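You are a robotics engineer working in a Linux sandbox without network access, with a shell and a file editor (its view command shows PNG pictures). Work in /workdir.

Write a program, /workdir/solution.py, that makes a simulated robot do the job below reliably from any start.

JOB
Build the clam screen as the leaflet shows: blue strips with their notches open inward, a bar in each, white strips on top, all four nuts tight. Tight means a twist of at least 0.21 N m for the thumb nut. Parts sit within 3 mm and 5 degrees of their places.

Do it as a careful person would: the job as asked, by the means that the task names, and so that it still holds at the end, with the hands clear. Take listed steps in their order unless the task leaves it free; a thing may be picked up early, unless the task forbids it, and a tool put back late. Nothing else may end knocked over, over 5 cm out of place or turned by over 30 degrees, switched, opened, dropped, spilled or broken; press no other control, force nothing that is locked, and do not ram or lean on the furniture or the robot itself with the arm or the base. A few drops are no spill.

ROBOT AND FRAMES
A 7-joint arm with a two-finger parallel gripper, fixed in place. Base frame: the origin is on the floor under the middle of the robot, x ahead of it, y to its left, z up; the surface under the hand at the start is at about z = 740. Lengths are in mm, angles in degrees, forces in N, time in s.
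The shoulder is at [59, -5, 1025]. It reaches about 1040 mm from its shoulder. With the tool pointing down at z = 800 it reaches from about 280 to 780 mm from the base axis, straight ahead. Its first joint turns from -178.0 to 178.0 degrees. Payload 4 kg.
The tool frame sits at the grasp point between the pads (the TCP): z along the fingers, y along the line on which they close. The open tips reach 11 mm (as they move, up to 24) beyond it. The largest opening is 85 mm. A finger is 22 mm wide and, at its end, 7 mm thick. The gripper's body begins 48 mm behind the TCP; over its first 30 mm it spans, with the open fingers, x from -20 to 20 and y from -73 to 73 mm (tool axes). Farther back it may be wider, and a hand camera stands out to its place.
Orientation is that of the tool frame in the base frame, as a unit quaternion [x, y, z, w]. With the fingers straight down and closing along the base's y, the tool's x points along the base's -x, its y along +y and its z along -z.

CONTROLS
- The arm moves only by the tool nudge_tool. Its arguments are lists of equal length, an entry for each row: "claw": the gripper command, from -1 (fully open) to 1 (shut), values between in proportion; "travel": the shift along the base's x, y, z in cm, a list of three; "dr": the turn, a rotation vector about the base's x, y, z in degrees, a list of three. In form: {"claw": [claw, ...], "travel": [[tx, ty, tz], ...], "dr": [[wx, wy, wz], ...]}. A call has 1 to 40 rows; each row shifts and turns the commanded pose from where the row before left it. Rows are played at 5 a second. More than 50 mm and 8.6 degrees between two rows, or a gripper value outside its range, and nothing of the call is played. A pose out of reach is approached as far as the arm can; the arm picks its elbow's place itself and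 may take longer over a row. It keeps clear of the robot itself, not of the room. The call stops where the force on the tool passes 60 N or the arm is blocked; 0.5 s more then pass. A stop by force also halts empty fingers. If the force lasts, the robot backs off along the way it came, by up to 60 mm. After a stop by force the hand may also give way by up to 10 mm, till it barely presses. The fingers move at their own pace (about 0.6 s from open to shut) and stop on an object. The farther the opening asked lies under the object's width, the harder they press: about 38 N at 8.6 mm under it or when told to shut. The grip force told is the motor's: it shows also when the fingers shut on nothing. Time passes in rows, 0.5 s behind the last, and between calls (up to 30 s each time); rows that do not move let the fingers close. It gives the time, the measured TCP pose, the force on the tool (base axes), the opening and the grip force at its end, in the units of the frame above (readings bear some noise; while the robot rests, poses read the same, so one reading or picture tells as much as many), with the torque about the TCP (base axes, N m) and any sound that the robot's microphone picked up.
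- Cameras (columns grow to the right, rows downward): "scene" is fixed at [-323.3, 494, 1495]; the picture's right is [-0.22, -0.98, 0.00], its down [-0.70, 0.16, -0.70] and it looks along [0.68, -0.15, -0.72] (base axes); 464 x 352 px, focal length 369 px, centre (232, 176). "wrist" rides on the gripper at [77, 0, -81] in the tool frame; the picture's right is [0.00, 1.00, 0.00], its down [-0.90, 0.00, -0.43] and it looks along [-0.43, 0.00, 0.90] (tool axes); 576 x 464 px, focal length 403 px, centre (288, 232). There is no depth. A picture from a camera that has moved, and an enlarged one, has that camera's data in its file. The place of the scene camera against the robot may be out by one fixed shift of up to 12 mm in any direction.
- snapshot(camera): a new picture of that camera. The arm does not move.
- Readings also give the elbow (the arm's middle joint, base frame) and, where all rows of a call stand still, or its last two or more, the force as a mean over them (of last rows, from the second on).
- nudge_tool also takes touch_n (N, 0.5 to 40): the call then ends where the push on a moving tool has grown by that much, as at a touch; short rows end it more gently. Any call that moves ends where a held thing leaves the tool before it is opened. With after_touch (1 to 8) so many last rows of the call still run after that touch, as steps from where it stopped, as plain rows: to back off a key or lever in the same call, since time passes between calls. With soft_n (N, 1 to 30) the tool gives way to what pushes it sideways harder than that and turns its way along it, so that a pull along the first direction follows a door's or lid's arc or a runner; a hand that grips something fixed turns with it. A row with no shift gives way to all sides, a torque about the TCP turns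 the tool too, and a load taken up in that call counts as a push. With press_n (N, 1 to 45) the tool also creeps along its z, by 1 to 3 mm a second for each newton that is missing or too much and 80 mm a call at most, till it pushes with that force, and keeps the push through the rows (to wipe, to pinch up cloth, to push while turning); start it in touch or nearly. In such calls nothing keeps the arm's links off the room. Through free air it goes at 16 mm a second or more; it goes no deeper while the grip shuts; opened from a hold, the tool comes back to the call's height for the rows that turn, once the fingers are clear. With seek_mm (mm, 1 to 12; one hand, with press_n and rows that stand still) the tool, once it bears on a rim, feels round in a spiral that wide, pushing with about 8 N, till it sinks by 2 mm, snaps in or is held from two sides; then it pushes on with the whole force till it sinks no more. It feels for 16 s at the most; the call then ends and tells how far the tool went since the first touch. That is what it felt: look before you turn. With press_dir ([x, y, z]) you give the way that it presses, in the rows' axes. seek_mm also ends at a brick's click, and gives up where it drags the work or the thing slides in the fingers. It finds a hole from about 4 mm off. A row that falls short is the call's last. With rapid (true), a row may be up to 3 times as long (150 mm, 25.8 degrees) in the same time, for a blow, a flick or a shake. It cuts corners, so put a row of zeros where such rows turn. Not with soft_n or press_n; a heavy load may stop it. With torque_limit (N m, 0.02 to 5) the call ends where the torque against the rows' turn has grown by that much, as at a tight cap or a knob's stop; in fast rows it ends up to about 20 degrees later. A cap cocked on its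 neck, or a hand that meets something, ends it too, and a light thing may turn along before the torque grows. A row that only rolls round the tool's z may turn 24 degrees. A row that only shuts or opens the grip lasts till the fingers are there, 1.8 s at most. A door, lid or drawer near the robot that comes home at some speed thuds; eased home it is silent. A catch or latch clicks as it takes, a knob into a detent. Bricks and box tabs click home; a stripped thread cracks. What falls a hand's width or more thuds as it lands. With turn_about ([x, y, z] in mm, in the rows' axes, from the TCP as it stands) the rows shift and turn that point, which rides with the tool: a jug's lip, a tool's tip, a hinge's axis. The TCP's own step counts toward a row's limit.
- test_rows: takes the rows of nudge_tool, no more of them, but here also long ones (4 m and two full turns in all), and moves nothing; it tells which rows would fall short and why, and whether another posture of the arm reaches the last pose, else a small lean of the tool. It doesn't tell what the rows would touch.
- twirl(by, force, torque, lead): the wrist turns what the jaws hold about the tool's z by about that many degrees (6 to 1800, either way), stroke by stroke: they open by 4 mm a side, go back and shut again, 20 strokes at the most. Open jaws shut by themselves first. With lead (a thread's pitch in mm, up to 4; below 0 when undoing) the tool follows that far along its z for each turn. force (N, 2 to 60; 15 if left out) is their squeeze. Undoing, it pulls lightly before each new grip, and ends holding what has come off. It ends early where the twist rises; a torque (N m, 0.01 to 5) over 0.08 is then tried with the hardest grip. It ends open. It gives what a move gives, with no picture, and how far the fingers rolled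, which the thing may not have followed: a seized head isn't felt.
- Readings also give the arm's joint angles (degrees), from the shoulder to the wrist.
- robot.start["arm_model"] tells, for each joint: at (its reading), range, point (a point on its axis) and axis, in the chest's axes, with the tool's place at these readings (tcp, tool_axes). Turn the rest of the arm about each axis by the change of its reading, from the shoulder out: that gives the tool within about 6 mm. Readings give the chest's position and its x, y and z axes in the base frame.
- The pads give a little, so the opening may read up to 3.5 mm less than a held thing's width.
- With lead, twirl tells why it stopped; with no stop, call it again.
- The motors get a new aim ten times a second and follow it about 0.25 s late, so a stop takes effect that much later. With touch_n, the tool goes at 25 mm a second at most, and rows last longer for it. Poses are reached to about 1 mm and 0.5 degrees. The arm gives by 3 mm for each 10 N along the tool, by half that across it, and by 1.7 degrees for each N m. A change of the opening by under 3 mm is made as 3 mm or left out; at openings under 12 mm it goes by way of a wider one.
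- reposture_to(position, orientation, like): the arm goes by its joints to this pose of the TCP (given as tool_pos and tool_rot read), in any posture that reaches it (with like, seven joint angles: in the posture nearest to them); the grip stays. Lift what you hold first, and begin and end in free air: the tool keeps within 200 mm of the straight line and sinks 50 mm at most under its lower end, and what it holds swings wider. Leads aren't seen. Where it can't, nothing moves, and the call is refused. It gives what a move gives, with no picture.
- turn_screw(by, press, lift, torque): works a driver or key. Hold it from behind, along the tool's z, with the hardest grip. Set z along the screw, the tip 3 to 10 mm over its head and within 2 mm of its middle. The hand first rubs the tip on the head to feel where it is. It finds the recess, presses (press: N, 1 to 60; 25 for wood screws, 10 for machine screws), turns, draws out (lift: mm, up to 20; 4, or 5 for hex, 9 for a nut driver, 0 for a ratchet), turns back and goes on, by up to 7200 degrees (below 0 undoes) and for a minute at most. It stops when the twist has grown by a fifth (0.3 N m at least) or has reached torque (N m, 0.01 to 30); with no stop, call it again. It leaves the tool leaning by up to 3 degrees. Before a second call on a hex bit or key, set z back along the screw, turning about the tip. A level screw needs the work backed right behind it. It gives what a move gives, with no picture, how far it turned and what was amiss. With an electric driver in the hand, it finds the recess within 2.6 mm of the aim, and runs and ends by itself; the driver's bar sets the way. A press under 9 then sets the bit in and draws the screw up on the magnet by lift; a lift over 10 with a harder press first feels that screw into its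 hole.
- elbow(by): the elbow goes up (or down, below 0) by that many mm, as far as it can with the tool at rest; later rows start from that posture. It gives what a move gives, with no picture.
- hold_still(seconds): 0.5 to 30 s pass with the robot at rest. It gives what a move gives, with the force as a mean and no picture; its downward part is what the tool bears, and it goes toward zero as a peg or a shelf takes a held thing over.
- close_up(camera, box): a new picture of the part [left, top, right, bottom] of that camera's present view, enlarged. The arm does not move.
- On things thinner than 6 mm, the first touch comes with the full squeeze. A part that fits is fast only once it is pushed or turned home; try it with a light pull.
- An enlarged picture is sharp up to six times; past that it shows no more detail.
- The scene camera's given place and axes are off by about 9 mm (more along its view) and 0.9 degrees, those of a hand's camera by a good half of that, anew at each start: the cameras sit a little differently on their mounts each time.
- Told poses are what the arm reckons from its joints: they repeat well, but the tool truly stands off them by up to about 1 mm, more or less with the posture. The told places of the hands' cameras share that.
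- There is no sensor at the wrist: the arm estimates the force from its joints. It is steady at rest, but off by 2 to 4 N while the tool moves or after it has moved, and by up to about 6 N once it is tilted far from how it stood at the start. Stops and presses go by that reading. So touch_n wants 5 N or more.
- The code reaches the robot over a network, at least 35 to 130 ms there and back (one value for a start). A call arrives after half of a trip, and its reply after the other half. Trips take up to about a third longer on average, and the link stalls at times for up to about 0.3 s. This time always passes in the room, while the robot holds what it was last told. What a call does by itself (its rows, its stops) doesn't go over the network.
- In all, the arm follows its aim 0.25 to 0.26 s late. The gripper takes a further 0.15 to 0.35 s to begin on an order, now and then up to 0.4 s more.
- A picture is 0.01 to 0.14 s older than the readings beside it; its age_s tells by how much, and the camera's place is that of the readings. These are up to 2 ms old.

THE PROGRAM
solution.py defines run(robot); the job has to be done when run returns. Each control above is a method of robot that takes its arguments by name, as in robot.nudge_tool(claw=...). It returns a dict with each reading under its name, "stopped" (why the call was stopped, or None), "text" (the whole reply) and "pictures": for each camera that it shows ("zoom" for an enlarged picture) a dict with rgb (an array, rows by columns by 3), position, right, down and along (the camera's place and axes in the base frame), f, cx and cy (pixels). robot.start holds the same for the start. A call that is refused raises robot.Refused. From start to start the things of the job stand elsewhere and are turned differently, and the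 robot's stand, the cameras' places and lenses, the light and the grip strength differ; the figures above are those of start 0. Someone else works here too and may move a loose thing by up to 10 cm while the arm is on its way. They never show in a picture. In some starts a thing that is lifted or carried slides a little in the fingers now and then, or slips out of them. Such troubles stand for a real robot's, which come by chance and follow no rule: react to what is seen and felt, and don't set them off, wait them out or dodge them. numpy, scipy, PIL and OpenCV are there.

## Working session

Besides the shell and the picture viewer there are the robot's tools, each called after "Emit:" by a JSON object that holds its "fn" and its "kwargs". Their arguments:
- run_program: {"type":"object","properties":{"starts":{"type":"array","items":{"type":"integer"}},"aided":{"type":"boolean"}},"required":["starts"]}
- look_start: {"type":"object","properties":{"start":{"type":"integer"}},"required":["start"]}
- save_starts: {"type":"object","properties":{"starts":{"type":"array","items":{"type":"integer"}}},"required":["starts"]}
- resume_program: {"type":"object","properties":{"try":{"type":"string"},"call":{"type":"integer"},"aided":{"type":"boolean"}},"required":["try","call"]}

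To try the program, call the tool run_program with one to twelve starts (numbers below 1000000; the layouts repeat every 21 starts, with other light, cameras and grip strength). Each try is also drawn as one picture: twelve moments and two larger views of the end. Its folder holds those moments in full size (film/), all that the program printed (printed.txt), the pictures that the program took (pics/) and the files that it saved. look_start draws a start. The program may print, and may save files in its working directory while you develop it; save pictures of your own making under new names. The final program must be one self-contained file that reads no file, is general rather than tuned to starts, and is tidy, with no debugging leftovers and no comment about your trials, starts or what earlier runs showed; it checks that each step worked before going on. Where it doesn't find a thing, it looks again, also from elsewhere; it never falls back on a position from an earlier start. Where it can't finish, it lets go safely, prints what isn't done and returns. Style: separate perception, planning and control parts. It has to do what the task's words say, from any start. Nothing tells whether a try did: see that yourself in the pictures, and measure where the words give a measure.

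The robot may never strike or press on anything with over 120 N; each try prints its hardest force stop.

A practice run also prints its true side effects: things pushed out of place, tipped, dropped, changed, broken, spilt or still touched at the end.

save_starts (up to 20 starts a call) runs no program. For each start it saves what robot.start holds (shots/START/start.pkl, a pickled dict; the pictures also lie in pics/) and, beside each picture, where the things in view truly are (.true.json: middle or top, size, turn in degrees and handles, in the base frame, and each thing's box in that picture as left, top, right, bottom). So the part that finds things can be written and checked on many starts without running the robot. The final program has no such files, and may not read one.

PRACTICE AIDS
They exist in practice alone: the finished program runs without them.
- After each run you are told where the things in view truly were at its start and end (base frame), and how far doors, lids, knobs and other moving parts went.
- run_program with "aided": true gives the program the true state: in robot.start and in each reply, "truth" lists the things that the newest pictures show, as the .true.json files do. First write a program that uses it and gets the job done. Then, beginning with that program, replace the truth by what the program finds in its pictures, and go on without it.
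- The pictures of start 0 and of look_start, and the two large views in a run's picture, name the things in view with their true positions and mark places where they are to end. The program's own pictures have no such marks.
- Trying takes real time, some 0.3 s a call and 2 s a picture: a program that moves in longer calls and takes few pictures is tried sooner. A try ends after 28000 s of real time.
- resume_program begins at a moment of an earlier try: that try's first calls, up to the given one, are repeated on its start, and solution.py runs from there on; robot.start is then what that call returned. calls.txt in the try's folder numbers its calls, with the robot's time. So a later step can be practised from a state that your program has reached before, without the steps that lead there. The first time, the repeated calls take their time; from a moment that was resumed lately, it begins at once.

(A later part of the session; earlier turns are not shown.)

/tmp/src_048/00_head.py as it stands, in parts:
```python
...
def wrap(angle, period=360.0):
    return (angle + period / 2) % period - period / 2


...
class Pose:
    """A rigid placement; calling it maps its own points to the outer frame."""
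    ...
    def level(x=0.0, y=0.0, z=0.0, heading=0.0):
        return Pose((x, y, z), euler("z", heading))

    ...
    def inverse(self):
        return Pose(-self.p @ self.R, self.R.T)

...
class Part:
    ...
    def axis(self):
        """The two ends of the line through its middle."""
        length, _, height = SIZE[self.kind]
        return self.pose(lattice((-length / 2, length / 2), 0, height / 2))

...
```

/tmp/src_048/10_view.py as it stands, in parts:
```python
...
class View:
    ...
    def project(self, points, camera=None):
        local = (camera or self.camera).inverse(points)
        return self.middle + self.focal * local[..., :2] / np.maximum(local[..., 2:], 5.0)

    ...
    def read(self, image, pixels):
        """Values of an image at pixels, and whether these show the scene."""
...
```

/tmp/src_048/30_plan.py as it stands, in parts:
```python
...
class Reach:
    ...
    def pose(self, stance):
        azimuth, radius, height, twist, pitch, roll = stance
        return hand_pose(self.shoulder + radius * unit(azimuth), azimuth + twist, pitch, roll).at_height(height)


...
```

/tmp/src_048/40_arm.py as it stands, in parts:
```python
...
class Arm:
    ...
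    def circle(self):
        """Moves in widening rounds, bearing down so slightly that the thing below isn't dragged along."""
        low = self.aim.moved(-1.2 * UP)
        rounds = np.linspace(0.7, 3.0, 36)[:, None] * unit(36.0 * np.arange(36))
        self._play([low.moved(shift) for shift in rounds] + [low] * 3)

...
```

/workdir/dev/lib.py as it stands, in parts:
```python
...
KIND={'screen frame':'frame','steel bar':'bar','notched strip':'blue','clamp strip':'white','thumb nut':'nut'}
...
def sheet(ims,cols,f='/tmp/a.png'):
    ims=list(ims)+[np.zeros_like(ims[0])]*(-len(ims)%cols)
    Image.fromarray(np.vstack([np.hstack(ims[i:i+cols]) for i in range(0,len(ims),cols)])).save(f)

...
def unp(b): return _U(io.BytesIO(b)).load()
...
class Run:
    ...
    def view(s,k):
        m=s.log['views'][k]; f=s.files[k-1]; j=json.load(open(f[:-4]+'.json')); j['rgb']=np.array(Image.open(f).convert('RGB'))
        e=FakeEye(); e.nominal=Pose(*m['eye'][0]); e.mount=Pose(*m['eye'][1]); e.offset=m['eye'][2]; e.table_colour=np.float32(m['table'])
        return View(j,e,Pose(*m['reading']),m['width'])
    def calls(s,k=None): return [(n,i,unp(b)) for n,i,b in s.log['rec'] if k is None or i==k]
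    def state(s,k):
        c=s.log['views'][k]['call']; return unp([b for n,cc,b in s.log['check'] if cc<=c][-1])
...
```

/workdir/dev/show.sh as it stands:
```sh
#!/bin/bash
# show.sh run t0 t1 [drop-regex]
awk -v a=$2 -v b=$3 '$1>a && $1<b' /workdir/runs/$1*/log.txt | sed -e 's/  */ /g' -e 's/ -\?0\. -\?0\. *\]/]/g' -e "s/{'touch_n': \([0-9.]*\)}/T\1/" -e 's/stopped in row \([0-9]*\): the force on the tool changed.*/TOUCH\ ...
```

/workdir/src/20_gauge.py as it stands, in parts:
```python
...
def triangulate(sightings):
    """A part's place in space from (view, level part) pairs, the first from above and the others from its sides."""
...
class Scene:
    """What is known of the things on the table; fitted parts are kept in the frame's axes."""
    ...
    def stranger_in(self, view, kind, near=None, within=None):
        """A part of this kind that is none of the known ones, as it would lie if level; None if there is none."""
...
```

Emit:
{"fn": "run_program", "kwargs": {"starts": [136,137,134,125], "aided": true}}

```text
start 136: the program ran to its end; ended at 832 s after 470 calls; force stops 0; side effects: none; picture: runs/048_start136/film.png
truly, at the start (base frame, mm): screen frame middle [389.0, 370.0, 769.0], turned -47.0 degrees; steel bar middle [83.0, 682.0, 750.0], turned -23.0 degrees; steel bar middle [109.0, 668.0, 750.0], turned -23.0 degrees; steel bar middle [137.0, 657.0, 750.0], turned -23.0 degrees; steel bar middle [166.0, 648.0, 750.0], turned -23.0 degrees; steel bar middle [194.0, 637.0, 750.0], turned -23.0 degrees; steel bar middle [220.0, 622.0, 750.0], turned -23.0 degrees; steel bar middle [247.0, 608.0, 750.0], turned -23.0 degrees; steel bar middle [275.0, 597.0, 750.0], turned -23.0 degrees; notched strip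 middle [499.0, 195.0, 748.0], turned 47.0 degrees; clamp strip middle [572.0, 97.0, 745.0], turned 38.0 degrees; notched strip middle [509.0, 133.0, 748.0], turned 47.0 degrees; clamp strip middle [725.0, 31.0, 745.0], turned 57.0 degrees; thumb nut middle [212.0, 329.0, 748.0], turned -146.0 degrees; thumb nut middle [151.0, 440.0, 748.0], turned 177.0 degrees; thumb nut middle [349.0, 206.0, 748.0], turned 77.0 degrees
truly, at the end (base frame, mm): screen frame middle [388.0, 371.0, 769.0], turned -46.0 degrees; steel bar middle [84.0, 682.0, 750.0], turned -23.0 degrees; steel bar middle [110.0, 667.0, 750.0], turned -23.0 degrees; steel bar middle [260.0, 582.0, 756.0], turned -30.0 degrees; steel bar middle [167.0, 648.0, 750.0], turned -23.0 degrees; steel bar middle [420.0, 338.0, 770.0], turned -46.0 degrees; steel bar middle [308.0, 563.0, 745.0], turned -32.0 degrees; steel bar middle [441.0, 315.0, 770.0], turned -46.0 degrees; steel bar middle [462.0, 292.0, 770.0], turned -46.0 degrees; notched strip middle [326.0, 312.0, 768.0], turned 134.0 degrees; clamp strip middle [572.0, 97.0, 745.0], turned 38.0 degrees; notched strip middle [449.0, 430.0, 768.0], turned -46.0 degrees; clamp strip middle [725.0, 31.0, 745.0], turned 57.0 degrees; thumb nut middle [212.0, 329.0, 748.0], turned -146.0 degrees; thumb nut middle [151.0, 440.0, 748.0], turned 177.0 degrees; thumb nut middle [349.0, 206.0, 748.0], turned 77.0 degrees
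Not finished: missed the fallen bar part. Still to fit: bar, bar, bar, bar, bar, white, white, nut, nut, nut, nut.
troubles: 15

start 137: the program ran to its end; ended at 868 s after 480 calls; force stops 0; side effects: none; picture: runs/048_start137/film.png
truly, at the start (base frame, mm): screen frame middle [412.0, 419.0, 769.0], turned -41.0 degrees; steel bar middle [124.0, 764.0, 750.0], turned -42.0 degrees; steel bar middle [144.0, 742.0, 750.0], turned -42.0 degrees; steel bar middle [167.0, 722.0, 750.0], turned -42.0 degrees; steel bar middle [192.0, 705.0, 750.0], turned -42.0 degrees; steel bar middle [214.0, 685.0, 750.0], turned -42.0 degrees; steel bar middle [234.0, 663.0, 750.0], turned -42.0 degrees; steel bar middle [255.0, 641.0, 750.0], turned -42.0 degrees; steel bar middle [278.0, 622.0, 750.0], turned -42.0 degrees; notched strip middle [574.0, 271.0, 748.0], turned 45.0 degrees; clamp strip middle [662.0, 152.0, 745.0], turned 46.0 degrees; notched strip middle [572.0, 183.0, 748.0], turned 50.0 degrees; clamp strip middle [733.0, 85.0, 745.0], turned 45.0 degrees; thumb nut middle [117.0, 564.0, 748.0], turned 89.0 degrees; thumb nut middle [234.0, 378.0, 748.0], turned 150.0 degrees; thumb nut middle [366.0, 227.0, 748.0], turned -167.0 degrees
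truly, at the end (base frame, mm): screen frame middle [412.0, 419.0, 769.0], turned -41.0 degrees; steel bar middle [124.0, 764.0, 750.0], turned -42.0 degrees; steel bar middle [144.0, 742.0, 750.0], turned -42.0 degrees; steel bar middle [167.0, 722.0, 750.0], turned -42.0 degrees; steel bar middle [322.0, 606.0, 745.0], turned -42.0 degrees; steel bar middle [446.0, 389.0, 770.0], turned -42.0 degrees; steel bar middle [469.0, 367.0, 770.0], turned -42.0 degrees; steel bar middle [324.0, 593.0, 745.0], turned 138.0 degrees; steel bar middle [493.0, 347.0, 770.0], turned -42.0 degrees; notched strip middle [355.0, 355.0, 768.0], turned 139.0 degrees; clamp strip middle [662.0, 152.0, 745.0], turned 46.0 degrees; notched strip middle [469.0, 483.0, 768.0], turned -41.0 degrees; clamp strip middle [733.0, 85.0, 745.0], turned 45.0 degrees; thumb nut middle [117.0, 564.0, 748.0], turned 89.0 degrees; thumb nut middle [234.0, 378.0, 748.0], turned 150.0 degrees; thumb nut middle [366.0, 227.0, 748.0], turned -167.0 degrees
Not finished: missed the fallen bar part. Still to fit: bar, bar, bar, bar, bar, white, white, nut, nut, nut, nut.
troubles: 18

start 134: the program ran to its end; ended at 1350 s after 884 calls; force stops 0; side effects: none; picture: runs/048_start134/film.png
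truly, at the start (base frame, mm): screen frame middle [402.0, 526.0, 769.0], turned -54.0 degrees; steel bar middle [-30.0, 767.0, 750.0], turned -60.0 degrees; steel bar middle [-18.0, 740.0, 750.0], turned -60.0 degrees; steel bar middle [-2.0, 714.0, 750.0], turned -60.0 degrees; steel bar middle [16.0, 690.0, 750.0], turned -60.0 degrees; steel bar middle [31.0, 664.0, 750.0], turned -60.0 degrees; steel bar middle [44.0, 637.0, 750.0], turned -60.0 degrees; steel bar middle [56.0, 609.0, 750.0], turned -60.0 degrees; steel bar middle [72.0, 584.0, 750.0], turned -60.0 degrees; notched strip middle [483.0, 296.0, 748.0], turned 47.0 degrees; clamp strip middle [575.0, 195.0, 745.0], turned -120.0 degrees; notched strip middle [510.0, 254.0, 748.0], turned 44.0 degrees; clamp strip middle [761.0, 213.0, 745.0], turned 37.0 degrees; thumb nut middle [366.0, 305.0, 748.0], turned 74.0 degrees; thumb nut middle [285.0, 401.0, 748.0], turned 76.0 degrees; thumb nut middle [210.0, 414.0, 748.0], turned -39.0 degrees
truly, at the end (base frame, mm): screen frame middle [388.0, 504.0, 769.0], turned -35.0 degrees; steel bar middle [299.0, 565.0, 770.0], turned 145.0 degrees; steel bar middle [324.0, 547.0, 770.0], turned -35.0 degrees; steel bar middle [350.0, 529.0, 770.0], turned 145.0 degrees; steel bar middle [376.0, 513.0, 770.0], turned -35.0 degrees; steel bar middle [426.0, 477.0, 770.0], turned -35.0 degrees; steel bar middle [478.0, 442.0, 770.0], turned 145.0 degrees; steel bar middle [401.0, 495.0, 770.0], turned 145.0 degrees; steel bar middle [452.0, 460.0, 770.0], turned 145.0 degrees; notched strip middle [437.0, 574.0, 768.0], turned -35.0 degrees; clamp strip middle [340.0, 434.0, 780.0], turned -35.0 degrees; notched strip middle [339.0, 433.0, 768.0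], turned 145.0 degrees; clamp strip middle [437.0, 574.0, 780.0], turned 145.0 degrees; thumb nut middle [554.0, 492.0, 800.0], turned -176.0 degrees; thumb nut middle [222.0, 515.0, 800.0], turned 132.0 degrees; thumb nut middle [458.0, 352.0, 800.0], turned -44.0 degrees
troubles: 11

start 125: the program ran to its end; ended at 2418 s after 1448 calls; force stops 0; side effects: none; picture: runs/048_start125/film.png
truly, at the start (base frame, mm): screen frame middle [455.0, 373.0, 769.0], turned 149.0 degrees; steel bar middle [41.0, 615.0, 750.0], turned -55.0 degrees; steel bar middle [56.0, 589.0, 750.0], turned -55.0 degrees; steel bar middle [74.0, 565.0, 750.0], turned -55.0 degrees; steel bar middle [95.0, 542.0, 750.0], turned -55.0 degrees; steel bar middle [113.0, 518.0, 750.0], turned -55.0 degrees; steel bar middle [127.0, 492.0, 750.0], turned -55.0 degrees; steel bar middle [143.0, 466.0, 750.0], turned -55.0 degrees; steel bar middle [161.0, 443.0, 750.0], turned -55.0 degrees; notched strip middle [571.0, 183.0, 748.0], turned 44.0 degrees; clamp strip middle [620.0, 39.0, 745.0], turned 49.0 degrees; notched strip middle [567.0, 91.0, 748.0], turned 48.0 degrees; clamp strip middle [771.0, 55.0, 745.0], turned 34.0 degrees; thumb nut middle [294.0, 213.0, 748.0], turned -139.0 degrees; thumb nut middle [313.0, 272.0, 748.0], turned -41.0 degrees; thumb nut middle [404.0, 147.0, 748.0], turned 62.0 degrees
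truly, at the end (base frame, mm): screen frame middle [454.0, 375.0, 769.0], turned 150.0 degrees; steel bar middle [71.0, 608.0, 757.0], turned -55.0 degrees; steel bar middle [57.0, 584.0, 750.0], turned -53.0 degrees; steel bar middle [440.0, 382.0, 770.0], turned -29.0 degrees; steel bar middle [467.0, 367.0, 770.0], turned -29.0 degrees; steel bar middle [414.0, 398.0, 770.0], turned -29.0 degrees; steel bar middle [494.0, 351.0, 770.0], turned -29.0 degrees; steel bar middle [521.0, 335.0, 770.0], turned -29.0 degrees; steel bar middle [547.0, 320.0, 770.0], turned -29.0 degrees; notched strip middle [412.0, 300.0, 768.0], turned 150.0 degrees; clamp strip middle [620.0, 39.0, 745.0], turned 49.0 degrees; notched strip middle [496.0, 449.0, 768.0], turned -30.0 degrees; clamp strip middle [771.0, 55.0, 745.0], turned 34.0 degrees; thumb nut middle [294.0, 213.0, 748.0], turned -139.0 degrees; thumb nut middle [313.0, 272.0, 748.0], turned -41.0 degrees; thumb nut middle [404.0, 147.0, 748.0], turned 62.0 degrees
Not finished: a bar part lies askew. Still to fit: bar, bar, white, white, nut, nut, nut, nut.
troubles: 21
```

```bash
cd /workdir && for s in 136 137; do echo == $s; sed -e 's/  */ /g' -e 's/ -\?0\. -\?0\. *\]/]/g' runs/048_start$s/log.txt | grep "EXP\|triangulate\|> grab\|TROUBLE\|lying_flat\|> seat_bar\|free_spot" | grep -v "test drop" | sed -e 's/ c[0-9]* / /' -e 's/> grab bar[^w]*w0/> grab/' | cut -c1-170 | awk '/EXP/{n++} n>=3' | head -28; done
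```

```text
== 136
 373.4 EXP drop bar 3
 398.7 = triangulate [(59, 0.8), (60, 0.8), (61, 0.8)] bar[195.81 638.91 746.17 66.71 0.03 0. ]w0 [11.23 11.12] truth [(4, [195.0, 635.0, 750.0], -24.0)]
 398.7 = lying_flat pic61 bar[194.69 635.8 745. 66.62]w0
 419.5 > seat_bar 
 444.3 EXP drop bar 6
 465.2 = triangulate [(71, 0.78), (72, 0.78), (73, 0.75)] bar[296.48 571.33 787.56 58. -0.48 0. ]w0 [51.8 53.33] truth [(14, [308.0, 563.0, 745.0], -32.0)]
 465.2 = lying_flat pic73 None
 465.2 > grab [296.38 571.18 809.53 58. -0.48 180. ] 24 
 474.3 !! TROUBLE grab pic73 missed the fallen bar part
 496.1 = triangulate [(75, 0.74), (76, 0.78), (77, 0.76)] bar[298.82 570.89 782.38 57.87 -0.44 -0. ]w0 [46.67 48.08] truth [(12, [308.0, 563.0, 745.0], -32.0)]
 496.1 = lying_flat pic77 None
 496.1 > grab [312.36 592.44 804.54 57.87 -0.44 180. ] 24 
 506.1 !! TROUBLE grab pic77 missed the fallen bar part
 529.6 = triangulate [(79, 0.77), (80, 0.76), (81, 0.76)] bar[300.38 572.25 781.9 57.85 -0.34 0. ]w0 [46.35 47.45] truth [(12, [308.0, 563.0, 745.0], -32.0)]
 529.6 = lying_flat pic81 None
 529.6 > grab [286.67 550.45 803.71 57.85 -0.34 180. ] 24 
 539.2 !! TROUBLE grab pic81 missed the fallen bar part
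 563.4 = triangulate [(83, 0.73), (84, 0.76), (85, 0.77)] bar[300.61 574.25 787.28 58.04 -0.91 0. ]w0 [50.83 53.74] truth [(13, [308.0, 563.0, 745.0], -32.0)]
 563.4 = lying_flat pic85 None
 563.4 > grab [327.55 617.42 810.06 58.04 -0.91 180. ] 24 
 573.4 !! TROUBLE grab pic85 missed the fallen bar part
 600.2 = triangulate [(87, 0.77), (88, 0.79), (89, 0.76)] bar[298.52 572.99 790.72 57.98 -0.33 0. ]w0 [55.2 56.25] truth [(14, [308.0, 563.0, 745.0], -32.0)]
 600.2 = lying_flat pic89 None
 600.2 > grab [271.29 529.43 812.39 57.98 -0.33 180. ] 24 
 611.9 !! TROUBLE grab pic89 missed the fallen bar part
 638.6 = triangulate [(91, 0.75), (92, 0.77), (93, 0.72)] bar[276.12 571.55 791.31 58.41 -1.47 0. ]w0 [53.95 58.65] truth [(19, [260.0, 582.0, 756.0], -30.0)]
 638.6 = lying_flat pic93 None
 638.6 > grab [275.82 571.07 813.26 58.41 -1.47 180. ] 24 
== 137
 378.7 EXP drop bar 3
 392.9 = triangulate [(61, 0.82), (62, 0.82), (63, 0.77)] bar[210.71 683.41 746.73 47.59 0.08 -0. ]w0 [11.86 11.6 ] truth [(3, [213.0, 685.0, 750.0], -42.0)]
 392.9 = lying_flat pic63 bar[211.92 684.6 745. 47.5]w0
 402.0 !! TROUBLE grasp pic65 found no way to take the bar
 414.2 > seat_bar 
 444.2 EXP drop bar 6
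 469.2 = triangulate [(72, 0.63), (73, 0.6), (74, 0.6)] bar[327.92 599.46 741.52 47.98 0.97 0. ]w0 [8.07 4.97] truth [(1, [329.0, 599.0, 745.0], 138.0)]
 469.2 = lying_flat pic74 bar[330. 596.81 740. 48.25]w0
 469.2 !! TROUBLE grasp pic74 found no way to take the bar
 469.2 > grab [353.89 628.28 762.67 47.98 -6.03 180. ] 24 
 488.2 !! TROUBLE grab pic74 missed the fallen bar part
 508.7 = triangulate [(76, 0.64), (77, 0.65), (78, 0.65)] bar[324.82 602.37 742.05 48.09 -0.06 0. ]w0 [6.95 7.14] truth [(0, [325.0, 602.0, 745.0], -42.0)]
 508.7 = lying_flat pic78 None
 508.7 > grab [324.8 602.35 764.01 48.09 -0.06 180. ] 20 
 520.2 !! TROUBLE grab pic78 missed the fallen bar part
 543.9 = triangulate [(80, 0.64), (81, 0.66), (82, 0.65)] bar[324.48 601.85 740.81 48.25 0.25 -0. ]w0 [6.21 5.41] truth [(1, [325.0, 602.0, 745.0], -42.0)]
 543.9 = lying_flat pic82 None
 543.9 > grab [303.13 586.73 768.78 48.25 0.25 165. ] 24 
 557.0 !! TROUBLE grab pic82 missed the fallen bar part
 581.3 = triangulate [(84, 0.65), (85, 0.66), (86, 0.66)] bar[325.74 603.53 741.06 48.08 -0.26 0. ]w0 [5.64 6.47] truth [(2, [325.0, 602.0, 745.0], -42.0)]
 581.3 = lying_flat pic86 None
 581.3 > grab [351.35 632.05 763.2 48.08 -0.26 180. ] 24 
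 599.5 !! TROUBLE grab pic86 missed the fallen bar part
 626.7 = triangulate [(88, 0.6), (89, 0.6), (90, 0.65)] bar[298.6 608.33 773.78 48.06 0.72 0. ]w0 [39.93 37.63] truth [(24, [322.0, 606.0, 745.0], -42.0)]
 626.7 = lying_flat pic90 None
 626.7 > grab [298.79 608.54 795.75 48.06 0.72 180. ] 24 
 638.3 !! TROUBLE grab pic90 missed the fallen bar part
 661.5 = triangulate [(92, 0.61), (93, 0.62), (94, 0.65)] bar[295.09 608.91 772.96 47.81 0.9 -0. ]w0 [39.41 36.52] truth [(27, [322.0, 606.0, 745.0], -42.0)]
```

```bash
cd /workdir && cat > /tmp/v.py <<'E'
exec(open('/workdir/dev/lib.py').read())
ims=[]
for run,ks,p in (('048_start136',(71,72,73),(290,575,748)),('048_start137',(72,73,74),(325,600,745))):
    r=Run(run)
    tri=[a for n,i,(a,kw) in r.calls() if n=='tri' and i==ks[0]][0]
    for k,part in tri[0]:
        v=r.view(k); im=v.rgb.astype(np.uint8).copy()
        for q in v.project(part.axis): cv2.circle(im,tuple(q.astype(int).tolist()),2,(255,0,0),-1)
        x,y=v.project(np.array(p,float)).astype(int)
        im=np.pad(im,((200,200),(200,200),(0,0)))[y+20:y+380,x+20:x+380]
        ims.append(im)
sheet(ims,3)
E
python3 /tmp/v.py; W=150 dev/show.sh 048_start137 469 600 'frame pic\|triang\|retrieve\|lay_out\|lying' | grep -A5 "> grab" | grep -v "^--" | head -28
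```

```text
 469.2 > grab bar[327.92 599.46 741.52 47.98 0.97 0. ]w0 [353.89 628.28 762.67 47.98 -6.03 180. ] 24 
 477.9 . nudge 19 [353.7, 628.5, 845.3] F [-1.0, 0.9, 0.9] w 23.7 
 482.7 . nudge 21 T8.0 [353.8, 628.6, 765.4] F [-0.2, -0.4, -1.3] w 23.7 
 488.2 . nudge 1 [354.0, 628.5, 765.6] F [-0.5, -0.6, -1.0] w 19.8 
 488.2 !! TROUBLE grab pic74 missed the fallen bar part
 489.2 . nudge 1 [354.0, 628.4, 765.4] F [-0.2, -0.6, -1.7] w 32.3 
 508.7 > grab bar[324.82 602.37 742.05 48.09 -0.06 0. ]w0 [324.8 602.35 764.01 48.09 -0.06 180. ] 20 
 516.4 . nudge 12 [325.0, 602.0, 845.4] F [-0.2, 0.1, -0.5] w 19.5 
 520.2 . nudge 21 T8.0 [325.0, 602.1, 792.4] F [-1.5, -0.2, -0.1] w 19.8 TOUCH16
 520.2 !! TROUBLE grab pic78 missed the fallen bar part
 523.3 . nudge 12 [370.1, 382.5, 1056.1] F [-0.9, 1.2, -0.6] w 85.1 
 527.1 . nudge 15 [396.7, 535.7, 1030.1] F [0.7, -0.2, -1.3] w 85.1 
 543.9 > grab bar[324.48 601.85 740.81 48.25 0.25 -0. ]w0 [303.13 586.73 768.78 48.25 0.25 165. ] 24 
 552.9 . nudge 19 [303.0, 587.1, 845.1] F [-1.2, 0.9, -0.3] w 24.0 
 557.0 . nudge 20 T8.0 [303.0, 587.2, 786.0] F [0.2, -0.2, 1.4] w 24.0 TOUCH18
 557.0 !! TROUBLE grab pic82 missed the fallen bar part
 559.9 . nudge 11 [373.3, 378.9, 1009.4] F [-0.4, 1.4, -0.2] w 85.1 
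 563.3 . nudge 13 [394.4, 510.3, 1120.4] F [-0.8, -0.8, -0.3] w 85.1 
 581.3 > grab bar[325.74 603.53 741.06 48.08 -0.26 0. ]w0 [351.35 632.05 763.2 48.08 -0.26 180. ] 24 
 593.0 . nudge 27 [351.3, 632.2, 843.8] F [-1.0, 0.1, 0.6] w 24.3 
 597.7 . nudge 21 T8.0 [351.3, 631.4, 764.0] F [-0.1, -0.6, 3.8] w 24.3 
 599.5 . nudge 1 [351.2, 631.9, 764.3] F [-1.1, -1.9, 3.9] w 19.8 
 599.5 !! TROUBLE grab pic86 missed the fallen bar part
```

View /tmp/a.png

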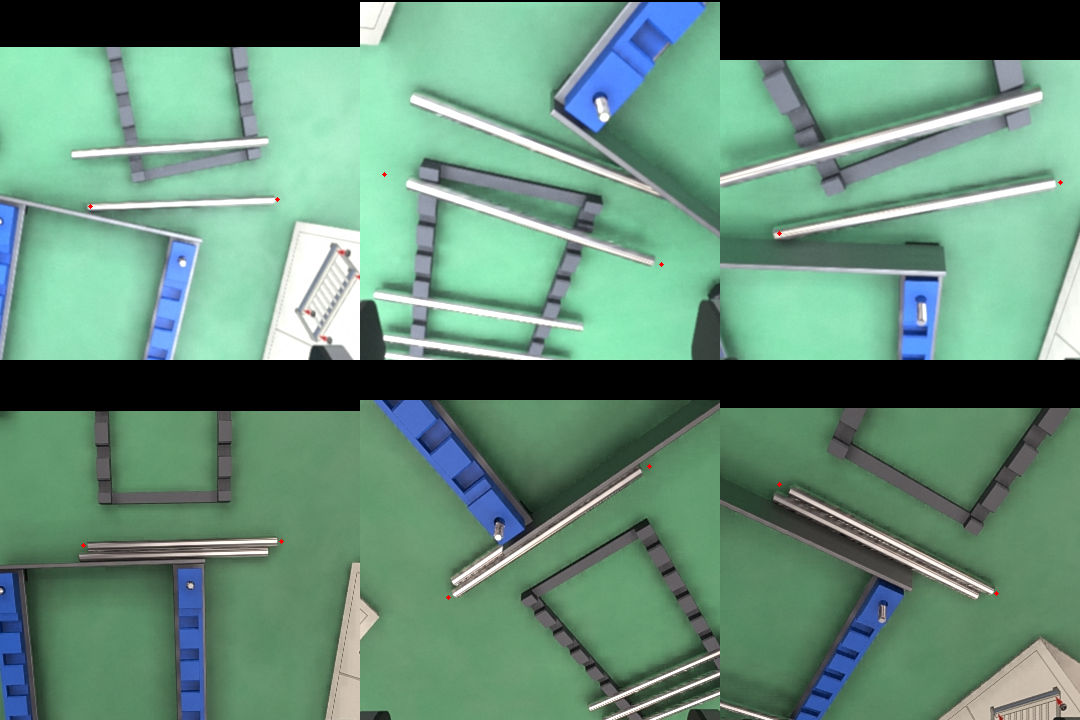

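```bash
cd /workdir && F() { sed -e 's/  */ /g' -e 's/ -\?0\. -\?0\. *\]/]/g' runs/048_start$1/log.txt | grep "EXP\|triangulate\|> grab\|TROUBLE\|lying_flat\|free_spot\|= part" | grep -v "test drop" | sed -e 's/ c[0-9]* / /' -e 's/> grab bar[^w]*w0/> grab/' | cut -c1-170 | awk -v a=$2 -v b=$3 '$1>a&&$1<b' ; }; echo 136; F 136 200 373; echo 137;  F 137 200 378; echo 125; F 125 190 1000 | grep -v "= part" | head -50
```

```text
136
 203.5 EXP drop bar 7
 224.2 = triangulate [(34, 0.8), (35, 0.8), (36, 0.6)] bar[384.82 475.88 766.5 55.38 -14.51 0. ]w0 [ 8.41 54.27] truth [(2, [384.0, 474.0, 770.0], -35.0)]
 224.2 = lying_flat pic36 None
 224.2 > grab [409.88 512.17 800.6 55.38 -14.51 180. ] 24 
 236.9 = free_spot pic36 [570. 210. 740. 30.]
 269.1 = triangulate [(37, 0.85), (38, 0.87), (39, 0.86)] bar[569.12 212.4 741.57 30.04 -0.26 0. ]w0 [6.15 6.98] truth [(2, [568.0, 211.0, 745.0], -60.0)]
 269.1 = lying_flat pic39 bar[569.04 211.96 740. 30.]w0
 278.6 = part pic42 [568. 210.94 740. 30.23]
 285.6 = part pic43 [481.63 312.56 809.26 43.15 -0.04 0.11]
 301.3 = part pic46 [221.14 622.17 745. 66.58]
 308.8 EXP drop bar 5
 329.8 = triangulate [(48, 0.78), (49, 0.66), (50, 0.75)] bar[310.15 566.19 740.87 58.2 -1.12 0. ]w0 [4.08 7.65] truth [(4, [308.0, 563.0, 745.0], -32.0)]
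 329.8 = lying_flat pic50 bar[308.37 561.31 740. 58.62]w0
 340.6 = part pic53 [247.63 607.79 745. 66.5]
 348.7 = part pic54 [459.82 334.01 809.44 43.53 0.17 0.15]
 366.3 = part pic57 [194.69 636.89 745. 66.59]
137
 211.2 = triangulate [(33, 0.83), (34, 0.81), (35, 0.8)] bar[395.47 515.16 767.55 49.24 -15. -0. ]w0 [ 8.71 56.06] truth [(0, [395.0, 515.0, 769.0], -38.0)]
 211.2 = lying_flat pic35 None
 211.2 > grab [383.68 501.48 785.46 49.24 -15. 180. ] 24 
 224.7 = free_spot pic35 [620. 270. 740. 30.]
 248.3 = triangulate [(36, 0.88), (37, 0.88), (38, 0.88)] bar[619.13 269.7 741.61 29.85 0.18 0. ]w0 [6.89 6.32] truth [(1, [620.0, 270.0, 745.0], -60.0)]
 248.3 = lying_flat pic38 bar[617.82 271.34 740. 29.88]w0
 259.2 = part pic41 [618.51 270.18 740. 29.89]
 266.1 = part pic42 [509.05 365.9 809.11 47.6 0.12 0.02]
 281.8 = part pic45 [253.49 640.26 745. 47.75]
 289.4 EXP drop bar 5
 311.0 = triangulate [(47, 0.64), (48, 0.57), (49, 0.66)] bar[331.29 585.12 736.45 48.84 -3.84 0. ]w0 [-4.68 7.56] truth [(1, [331.0, 586.0, 745.0], 138.0)]
 311.0 = lying_flat pic49 bar[330.27 584.3 740. 48.12]w0
 325.2 = part pic52 [ 330.56 585.57 740. -132.24]
 332.5 !! TROUBLE close_on pic52 missed the bar part
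 347.3 = part pic55 [232.94 662.36 745. 47.88]
 355.4 = part pic56 [486.76 386.33 809.66 48.22 0. 0.12]
 371.5 = part pic59 [212.88 684.61 745. 47.84]
125
 206.5 EXP drop bar 7
 224.2 = triangulate [(34, 0.63), (35, 0.84), (36, 0.84)] bar[235.66 481.91 741.63 62.98 -0.22 0. ]w0 [6.29 6.98] truth [(9, [240.0, 490.0, 745.0], -27.0)]
 224.2 = lying_flat pic36 bar[243.07 491.06 740. 63.12]w0
 274.6 EXP drop bar 5
 295.6 = triangulate [(45, 0.59), (46, 0.72), (47, 0.59)] bar[199.75 469.47 748.47 36. 7.82 0. ]w0 [25.87 0.98] truth [(9, [207.0, 475.0, 750.0], -57.0)]
 295.6 = lying_flat pic47 None
 295.6 > grab [202.17 471.22 770.23 36. 7.82 180. ] 24 
 307.0 !! TROUBLE grab pic47 missed the fallen bar part
 328.9 = triangulate [(49, 0.57), (50, 0.69), (51, 0.62)] bar[177.93 451.05 749.97 37.82 2.34 0. ]w0 [18.71 11.22] truth [(38, [207.0, 475.0, 750.0], -56.0)]
 328.9 = lying_flat pic51 None
 328.9 > grab [178.64 451.6 771.92 37.82 2.34 180. ] 24 
 341.9 = free_spot pic51 [550. 150. 740. 15.]
 371.7 = triangulate [(52, 0.88), (53, 0.88), (54, 0.85)] bar[587.46 161.37 741.22 15.5]w0 [6.22 6.22] truth [(1, [587.0, 161.0, 745.0], -75.0)]
 371.7 = lying_flat pic54 bar[586.77 161.46 740. 15.5]w0
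 419.4 EXP drop bar 3
 438.5 = triangulate [(63, 0.82), (64, 0.81), (65, 0.82)] bar[130.21 494.85 746.75 36.28 -0.11 0. ]w0 [11.58 11.93] truth [(1, [129.0, 494.0, 750.0], -54.0)]
 438.5 = lying_flat pic65 bar[129.45 494.11 745. 36.37]w0
 483.4 EXP drop bar 6
 507.6 = triangulate [(74, 0.82), (75, 0.83), (76, 0.75)] bar[227. 518.62 750.82 44.66 5.03 0. ]w0 [23.82 7.79] truth [(0, [227.0, 519.0, 754.0], -46.0)]
 507.6 = lying_flat pic76 None
 507.6 > grab [228.37 519.98 772.71 44.66 5.03 180. ] 24 
 521.6 = free_spot pic76 [550. 150. 740. 15.]
 548.3 = triangulate [(77, 0.84), (78, 0.87), (79, 0.84)] bar[551.12 150.59 741.46 16.11 -0.13 0. ]w0 [6.25 6.67] truth [(1, [550.0, 151.0, 745.0], -74.0)]
 548.3 = lying_flat pic79 bar[550.75 150.52 740. 16.]w0
 588.5 EXP drop bar 5
 602.5 = triangulate [(88, 0.8), (89, 0.81), (90, 0.82)] bar[185.82 533.51 746.36 38.37 2.64 0. ]w0 [15.57 7.14] truth [(2, [187.0, 535.0, 749.0], -59.0)]
 602.5 = lying_flat pic90 None
 602.5 > grab [186.61 534.13 768.31 38.37 2.64 180. ] 24 
 613.1 !! TROUBLE grab pic90 missed the fallen bar part
 641.3 = triangulate [(92, 0.82), (93, 0.83), (94, 0.83)] bar[188.06 536.86 746.31 39.23 2.75 0. ]w0 [15.7 6.91] truth [(1, [187.0, 536.0, 749.0], -58.0)]
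 641.3 = lying_flat pic94 None
 641.3 > grab [169.05 521.34 769.48 39.23 2.75 180. ] 24 
 652.9 !! TROUBLE grab pic94 missed the fallen bar part
 679.6 = triangulate [(96, 0.83), (97, 0.82), (98, 0.82)] bar[188.52 537.2 745.46 39.94 2.57 0. ]w0 [14.56 6.36] truth [(2, [187.0, 536.0, 749.0], -57.0)]
 679.6 = lying_flat pic98 None
 679.6 > grab [218.71 562.48 765.69 39.94 2.57 180. ] 24 
 692.5 = free_spot pic98 [550. 150. 740. 15.]
 720.3 = triangulate [(99, 0.85), (100, 0.87), (101, 0.84)] bar[550.29 150.76 741.19 15.59 -0.12 0. ]w0 [5.99 6.38] truth [(2, [548.0, 150.0, 745.0], -75.0)]
 720.3 = lying_flat pic101 bar[548.97 150.43 740. 15.62]w0
 761.0 EXP drop bar 6
 779.6 = triangulate [(110, 0.78), (111, 0.84), (112, 0.84)] bar[273.52 474.98 741.77 51.61 -0.12 0. ]w0 [6.58 6.97] truth [(1, [273.0, 474.0, 745.0], -39.0)]
 779.6 = lying_flat pic112 bar[273.5 474.28 740. 51.5]w0
 821.7 EXP drop bar 4
 840.3 = triangulate [(121, 0.64), (122, 0.65), (123, 0.63)] bar[ 53.61 617.79 701.22 36.7 3.43 0. ]w0 [-28.31 -39.26] truth [(20, [71.0, 608.0, 757.0], -55.0)]
 933.6 !! TROUBLE find pic147 a bar part lies askew
 982.1 = triangulate [(149, 0.63), (150, 0.67), (151, 0.62)] bar[ 61.85 627.04 699.28 36.92 3.93 0. ]w0 [-29.46 -42.01] truth [(21, [71.0, 608.0, 757.0], -55.0)]
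```

```bash
cd /workdir && cat > /tmp/v.py <<'E'
exec(open('/workdir/dev/lib.py').read())
ims=[]
for run,ks,p in (('048_start125',(121,),(65,600,752)),('048_start125',(45,),(200,470,750))):
    r=Run(run)
    tri=[a for n,i,(a,kw) in r.calls() if n=='tri' and i==ks[0]][0]
    for k,part in tri[0]:
        v=r.view(k); im=v.rgb.astype(np.uint8).copy()
        for q in v.project(part.axis): cv2.circle(im,tuple(q.astype(int).tolist()),2,(255,0,0),-1)
        x,y=v.project(np.array(p,float)).astype(int)
        im=np.pad(im,((200,200),(200,200),(0,0)))[y+20:y+380,x+20:x+380]
        ims.append(im)
sheet(ims,3)
E
python3 /tmp/v.py
```

```text
(no output)
```

View /tmp/a.png

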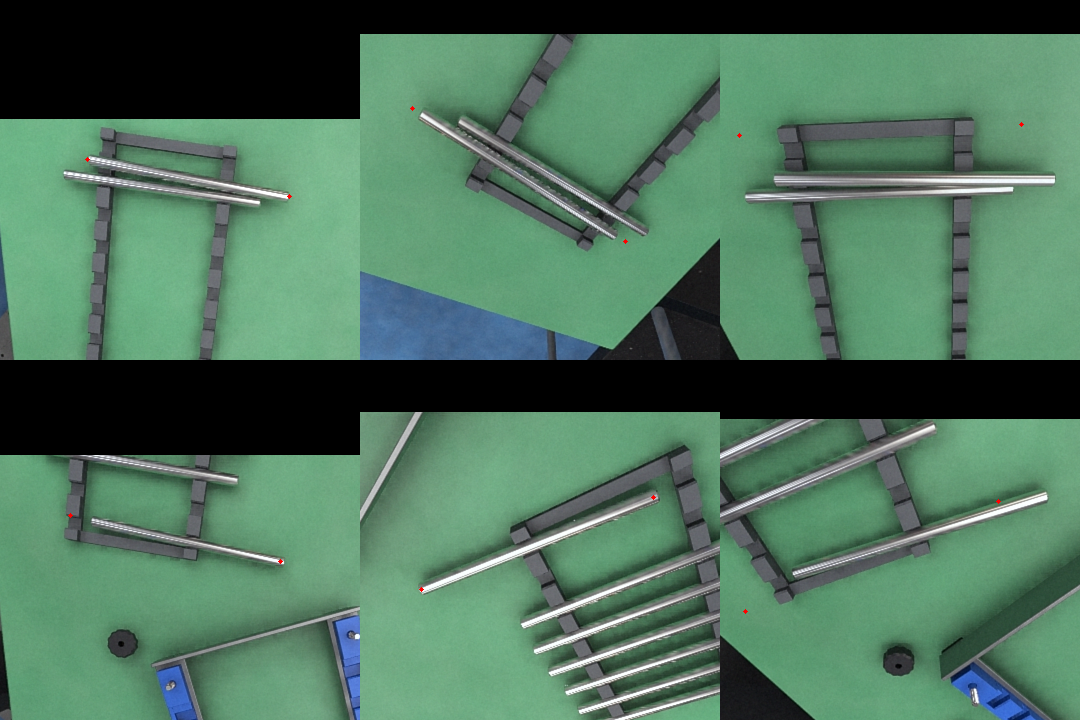

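```bash
cd /workdir && cat > dev/t_fall.py <<'E'
# offline test of locating fallen strips and bars: python3 dev/t_fall.py kinds [variant.py]
exec(open('/workdir/dev/lib.py').read())
import os, multiprocessing as mp
def cases(kinds):
    out=[]
    for d in sorted(glob.glob('/workdir/runs/0[4-9]*')):
        name=os.path.basename(d)
        if not os.path.exists(d+'/log.pkl') or name<'044': continue
        r=Run(name); last=None
        for n,i,b in r.log['rec']:
            if n!='tri': continue
            (s,res),_=unp(b)
            T=[t for k in (i,i+1,i+2) if k in r.log['views'] for t in r.log['views'][k]['truth'] or [] if KIND.get(t['name'])==res.kind]
            if res.kind not in kinds or not T: continue
            key=(round(res.pose.p[0]/40),round(res.pose.p[1]/40))
            rep=rep+1 if last==key else 0; last=key
            if rep<3: out.append((name,i,s,res,T))
    return out
def err(part,T):
    if part is None: return np.array([99,99,99,99.])
    es=[]
    for t in T:
        yaw=t['yaw']+90*(part.kind=='bar'); e=Pose.level(*t['centre'],yaw).inverse(part.axis.mean(0))
        es.append(np.r_[e,wrap(part.pose.heading-yaw,180)])
    return min(es,key=lambda e:np.hypot(e[0]/4,e[1])+abs(e[2])/2+abs(e[3]))
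def one(c):
    name,i,s,res,T=c; r=Run(name); sc=Scene(); sc.__dict__.update(r.state(i)['scene'])
    views=[r.view(k) for k in (i,i+1,i+2)]
    t=time.time(); new,info=VARIANT(sc,views,s[0][1])
    return name,i,res.kind,err(res,T),err(new,T),info,time.time()-t
def bad(e): return abs(e[0])>15 or abs(e[1])>3.5 or abs(e[2])>5.5 or abs(e[3])>3
if __name__=='__main__':
    exec(open(sys.argv[2]).read())
    cv2.setNumThreads(1)
    with mp.Pool(os.cpu_count()) as p: R=p.map(one,cases(sys.argv[1].split(',')),1)
    np.set_printoptions(precision=0)
    for name,i,k,a,b,info,t in R:
        if bad(b) or (len(sys.argv)>3 and bad(a)): print(name[:3],name[9:],i,k,a,b,info)
    print(len(R),'bad old',sum(bad(x[3]) for x in R),'new',sum(bad(x[4]) for x in R),'time',round(np.mean([x[6] for x in R]),1))
    np.set_printoptions(precision=1)
    for j in (3,4): G=np.array([x[j] for x in R if not bad(x[j])]); print(' mean',G.mean(0),'sd',G.std(0))
    print(' scores',np.percentile([x[5][-1] for x in R if not bad(x[4])],(0,5,25,50))*100)
E
cat > /tmp/var0.py <<'E'
def VARIANT(sc,views,first):
    f=sc.stranger_in(views[0],first.kind,first.pose.p,60)
    if f is None: return None,[0]
    s=[(views[0],f)]+[(v,p) for v in views[1:] if (p:=sc.stranger_in(v,f.kind,f.pose.p,36))]
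    return triangulate(s),[round(p.score,2) for _,p in s]
E
nproc; time python3 dev/t_fall.py bar /tmp/var0.py
```

```text
2
047 134 60 bar [  0.   1.   2. -40.] [  0.   1.   2. -40.] [0.75, 0.64, 0.7]
047 134 166 bar [  3.   0.   2. -20.] [  2.   0.   2. -20.] [0.81, 0.83, 0.8]
047 136 86 bar [  0.   1.   3. -38.] [ -0.   0.   3. -38.] [0.8, 0.78, 0.62]
047 136 114 bar [ 1. -0.  1. -7.] [ 1. -0.  1. -7.] [0.82, 0.83, 0.82]
047 136 182 bar [ 53. 135.  -2. -81.] [ 53. 136.  -2. -81.] [0.66, 0.57, 0.59]
047 136 185 bar [-35. -56.   7.  69.] [-38. -65.   6.  69.] [0.59, 0.58, 0.59]
047 136 188 bar [116. -97. -25.  73.] [116. -97. -25.  73.] [0.61]
047 136 191 bar [ -38. -140.  -14.   83.] [ -37. -136.  -13.   83.] [0.62, 0.62, 0.64]
047 136 218 bar [ -38. -136.  -12.   83.] [ -38. -136.  -12.   83.] [0.63, 0.6, 0.64]
047 136 221 bar [  19. -137.    8.  -16.] [  19. -137.    8.  -16.] [0.67, 0.65, 0.65]
047 136 224 bar [  55. -142.  -11.  -18.] [  55. -142.  -11.  -18.] [0.63, 0.69, 0.6]
047 136 227 bar [  51. -143.  -11.  -15.] [  51. -143.  -11.  -15.] [0.63, 0.69, 0.6]
047 136 230 bar [  51. -144.  -11.  -14.] [  51. -144.  -11.  -14.] [0.63, 0.6, 0.66]
047 136 302 bar [  51. -143.  -11.  -15.] [  52. -143.  -11.  -15.] [0.62, 0.66, 0.59]
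047 136 305 bar [  52. -142.  -11.  -17.] [  52. -142.  -11.  -17.] [0.62, 0.68, 0.6]
047 136 308 bar [  51. -142.  -11.  -14.] [  51. -142.  -11.  -14.] [0.62, 0.61, 0.68]
047 137 50 bar [-1.  1.  3. 16.] [-1.  1.  3. 16.] [0.82, 0.81, 0.8]
047 137 156 bar [  69. -127.    1.  -89.] [  69. -126.    1.  -90.] [0.67, 0.57]
047 137 159 bar [ -53. -192.  -22.   71.] [ -53. -192.  -22.   71.] [0.66, 0.68, 0.67]
047 137 187 bar [  42. -131.   -8.  -25.] [  42. -131.   -8.  -25.] [0.64, 0.62, 0.57]
047 137 190 bar [  68. -145.   -8.  -18.] [  67. -145.   -8.  -18.] [0.59, 0.64, 0.57]
047 137 193 bar [  60. -146.   -8.  -21.] [  60. -146.   -8.  -21.] [0.58, 0.63, 0.57]
047 137 196 bar [  64. -145.   -7.  -19.] [  65. -145.   -7.  -19.] [0.59, 0.64, 0.57]
047 137 199 bar [  65. -145.   -8.  -19.] [  65. -145.   -8.  -19.] [0.58, 0.63, 0.57]
047 138 123 bar [0. 1. 2. 6.] [0. 1. 2. 6.] [0.83, 0.83, 0.85]
047 138 179 bar [  0.  -0.   2. -29.] [  0.  -0.   2. -29.] [0.73, 0.75, 0.74]
048 125 45 bar [-8. -1.  3.  3.] [-8. -1.  3.  3.] [0.59, 0.72, 0.59]
048 125 49 bar [-37.  -4.   5.   4.] [-37.  -4.   5.   4.] [0.57, 0.69, 0.62]
048 125 88 bar [-2. -1.  2.  7.] [-2. -1.  2.  7.] [0.8, 0.81, 0.82]
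048 125 92 bar [2. 0. 2. 7.] [2. 0. 2. 7.] [0.82, 0.83, 0.83]
048 125 96 bar [2. 0. 1. 7.] [2. 0. 1. 7.] [0.83, 0.82, 0.82]
048 125 121 bar [ -8.  18. -51.   2.] [ -8.  18. -51.   2.] [0.64, 0.65, 0.63]
048 125 149 bar [  4.  21. -53.   2.] [  4.  21. -53.   2.] [0.63, 0.67, 0.62]
048 125 177 bar [  3.  21. -55.   2.] [  3.  21. -55.   2.] [0.62, 0.67, 0.61]
048 125 204 bar [ -2.  20. -49.   2.] [  1.  20. -50.   2.] [0.62, 0.68, 0.63]
048 125 232 bar [  3.  21. -54.   2.] [  3.  21. -54.   2.] [0.64, 0.66, 0.62]
048 125 259 bar [  3.  21. -53.   2.] [  3.  21. -53.   2.] [0.62, 0.67, 0.61]
048 125 286 bar [ -0.  20. -50.   2.] [ -0.  20. -51.   2.] [0.63, 0.68, 0.62]
048 125 314 bar [  4.  21. -55.   2.] [  4.  21. -55.   2.] [0.63, 0.65, 0.62]
048 125 341 bar [  3.  21. -54.   2.] [  3.  21. -54.   2.] [0.63, 0.66, 0.63]
048 125 368 bar [ -0.  20. -51.   2.] [  4.  21. -51.   2.] [0.62, 0.67, 0.62]
048 125 395 bar [ -2.  20. -49.   2.] [ -2.  20. -50.   2.] [0.61, 0.66, 0.63]
048 134 97 bar [ -3.   1.   1. -12.] [ -3.   1.   1. -12.] [0.82, 0.82, 0.84]
048 134 125 bar [ 8. -1.  4. -5.] [ 8. -1.  4. -5.] [0.75, 0.73, 0.79]
048 134 129 bar [-5. -0. -0. -3.] [-5. -0. -0. -3.] [0.71, 0.75, 0.78]
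048 136 71 bar [ 1. 14. 48.  0.] [ 0. 14. 48.  0.] [0.78, 0.78, 0.74]
048 136 75 bar [ 2. 12. 42. -0.] [ 3. 12. 42. -0.] [0.74, 0.78, 0.78]
048 136 79 bar [ 4. 11. 42. -0.] [ 4. 11. 42. -0.] [0.76, 0.76, 0.76]
048 136 83 bar [ 6. 12. 47.  0.] [ 3. 12. 47.  0.] [0.74, 0.75, 0.77]
048 136 87 bar [ 3. 13. 51. -0.] [ 6. 13. 51. -0.] [0.77, 0.79, 0.77]
048 136 91 bar [ -1. -19.  40.  -2.] [ -1. -19.  41.  -2.] [0.75, 0.77, 0.72]
048 136 95 bar [ 3. 15. 56.  0.] [ 3. 15. 56.  0.] [0.78, 0.76, 0.79]
048 136 107 bar [ 3. 11. 45. -0.] [ 3. 11. 45. -0.] [0.73, 0.78, 0.78]
048 136 111 bar [ 3. 14. 51.  0.] [ 3. 14. 51.  0.] [0.81, 0.76, 0.79]
048 137 88 bar [-14.  19.  34.   0.] [-14.  19.  34.   0.] [0.6, 0.6, 0.65]
048 137 92 bar [-16.  22.  33.  -0.] [-15.  22.  33.  -0.] [0.6, 0.62, 0.65]
048 137 96 bar [-15.  24.  32.   0.] [-15.  24.  32.  -0.] [0.62, 0.61, 0.65]
135 bad old 61 new 57 time 1.1
 mean [ 0.4  0.1  1.2 -0.1] sd [2.7 0.6 0.8 0.6]
 mean [ 0.9  0.1  1.3 -0.1] sd [2.9 0.6 0.5 0.6]
 scores [58.  60.9 77.  83. ]
real	1m21.636s
user	2m32.486s
sys	0m2.733s
```

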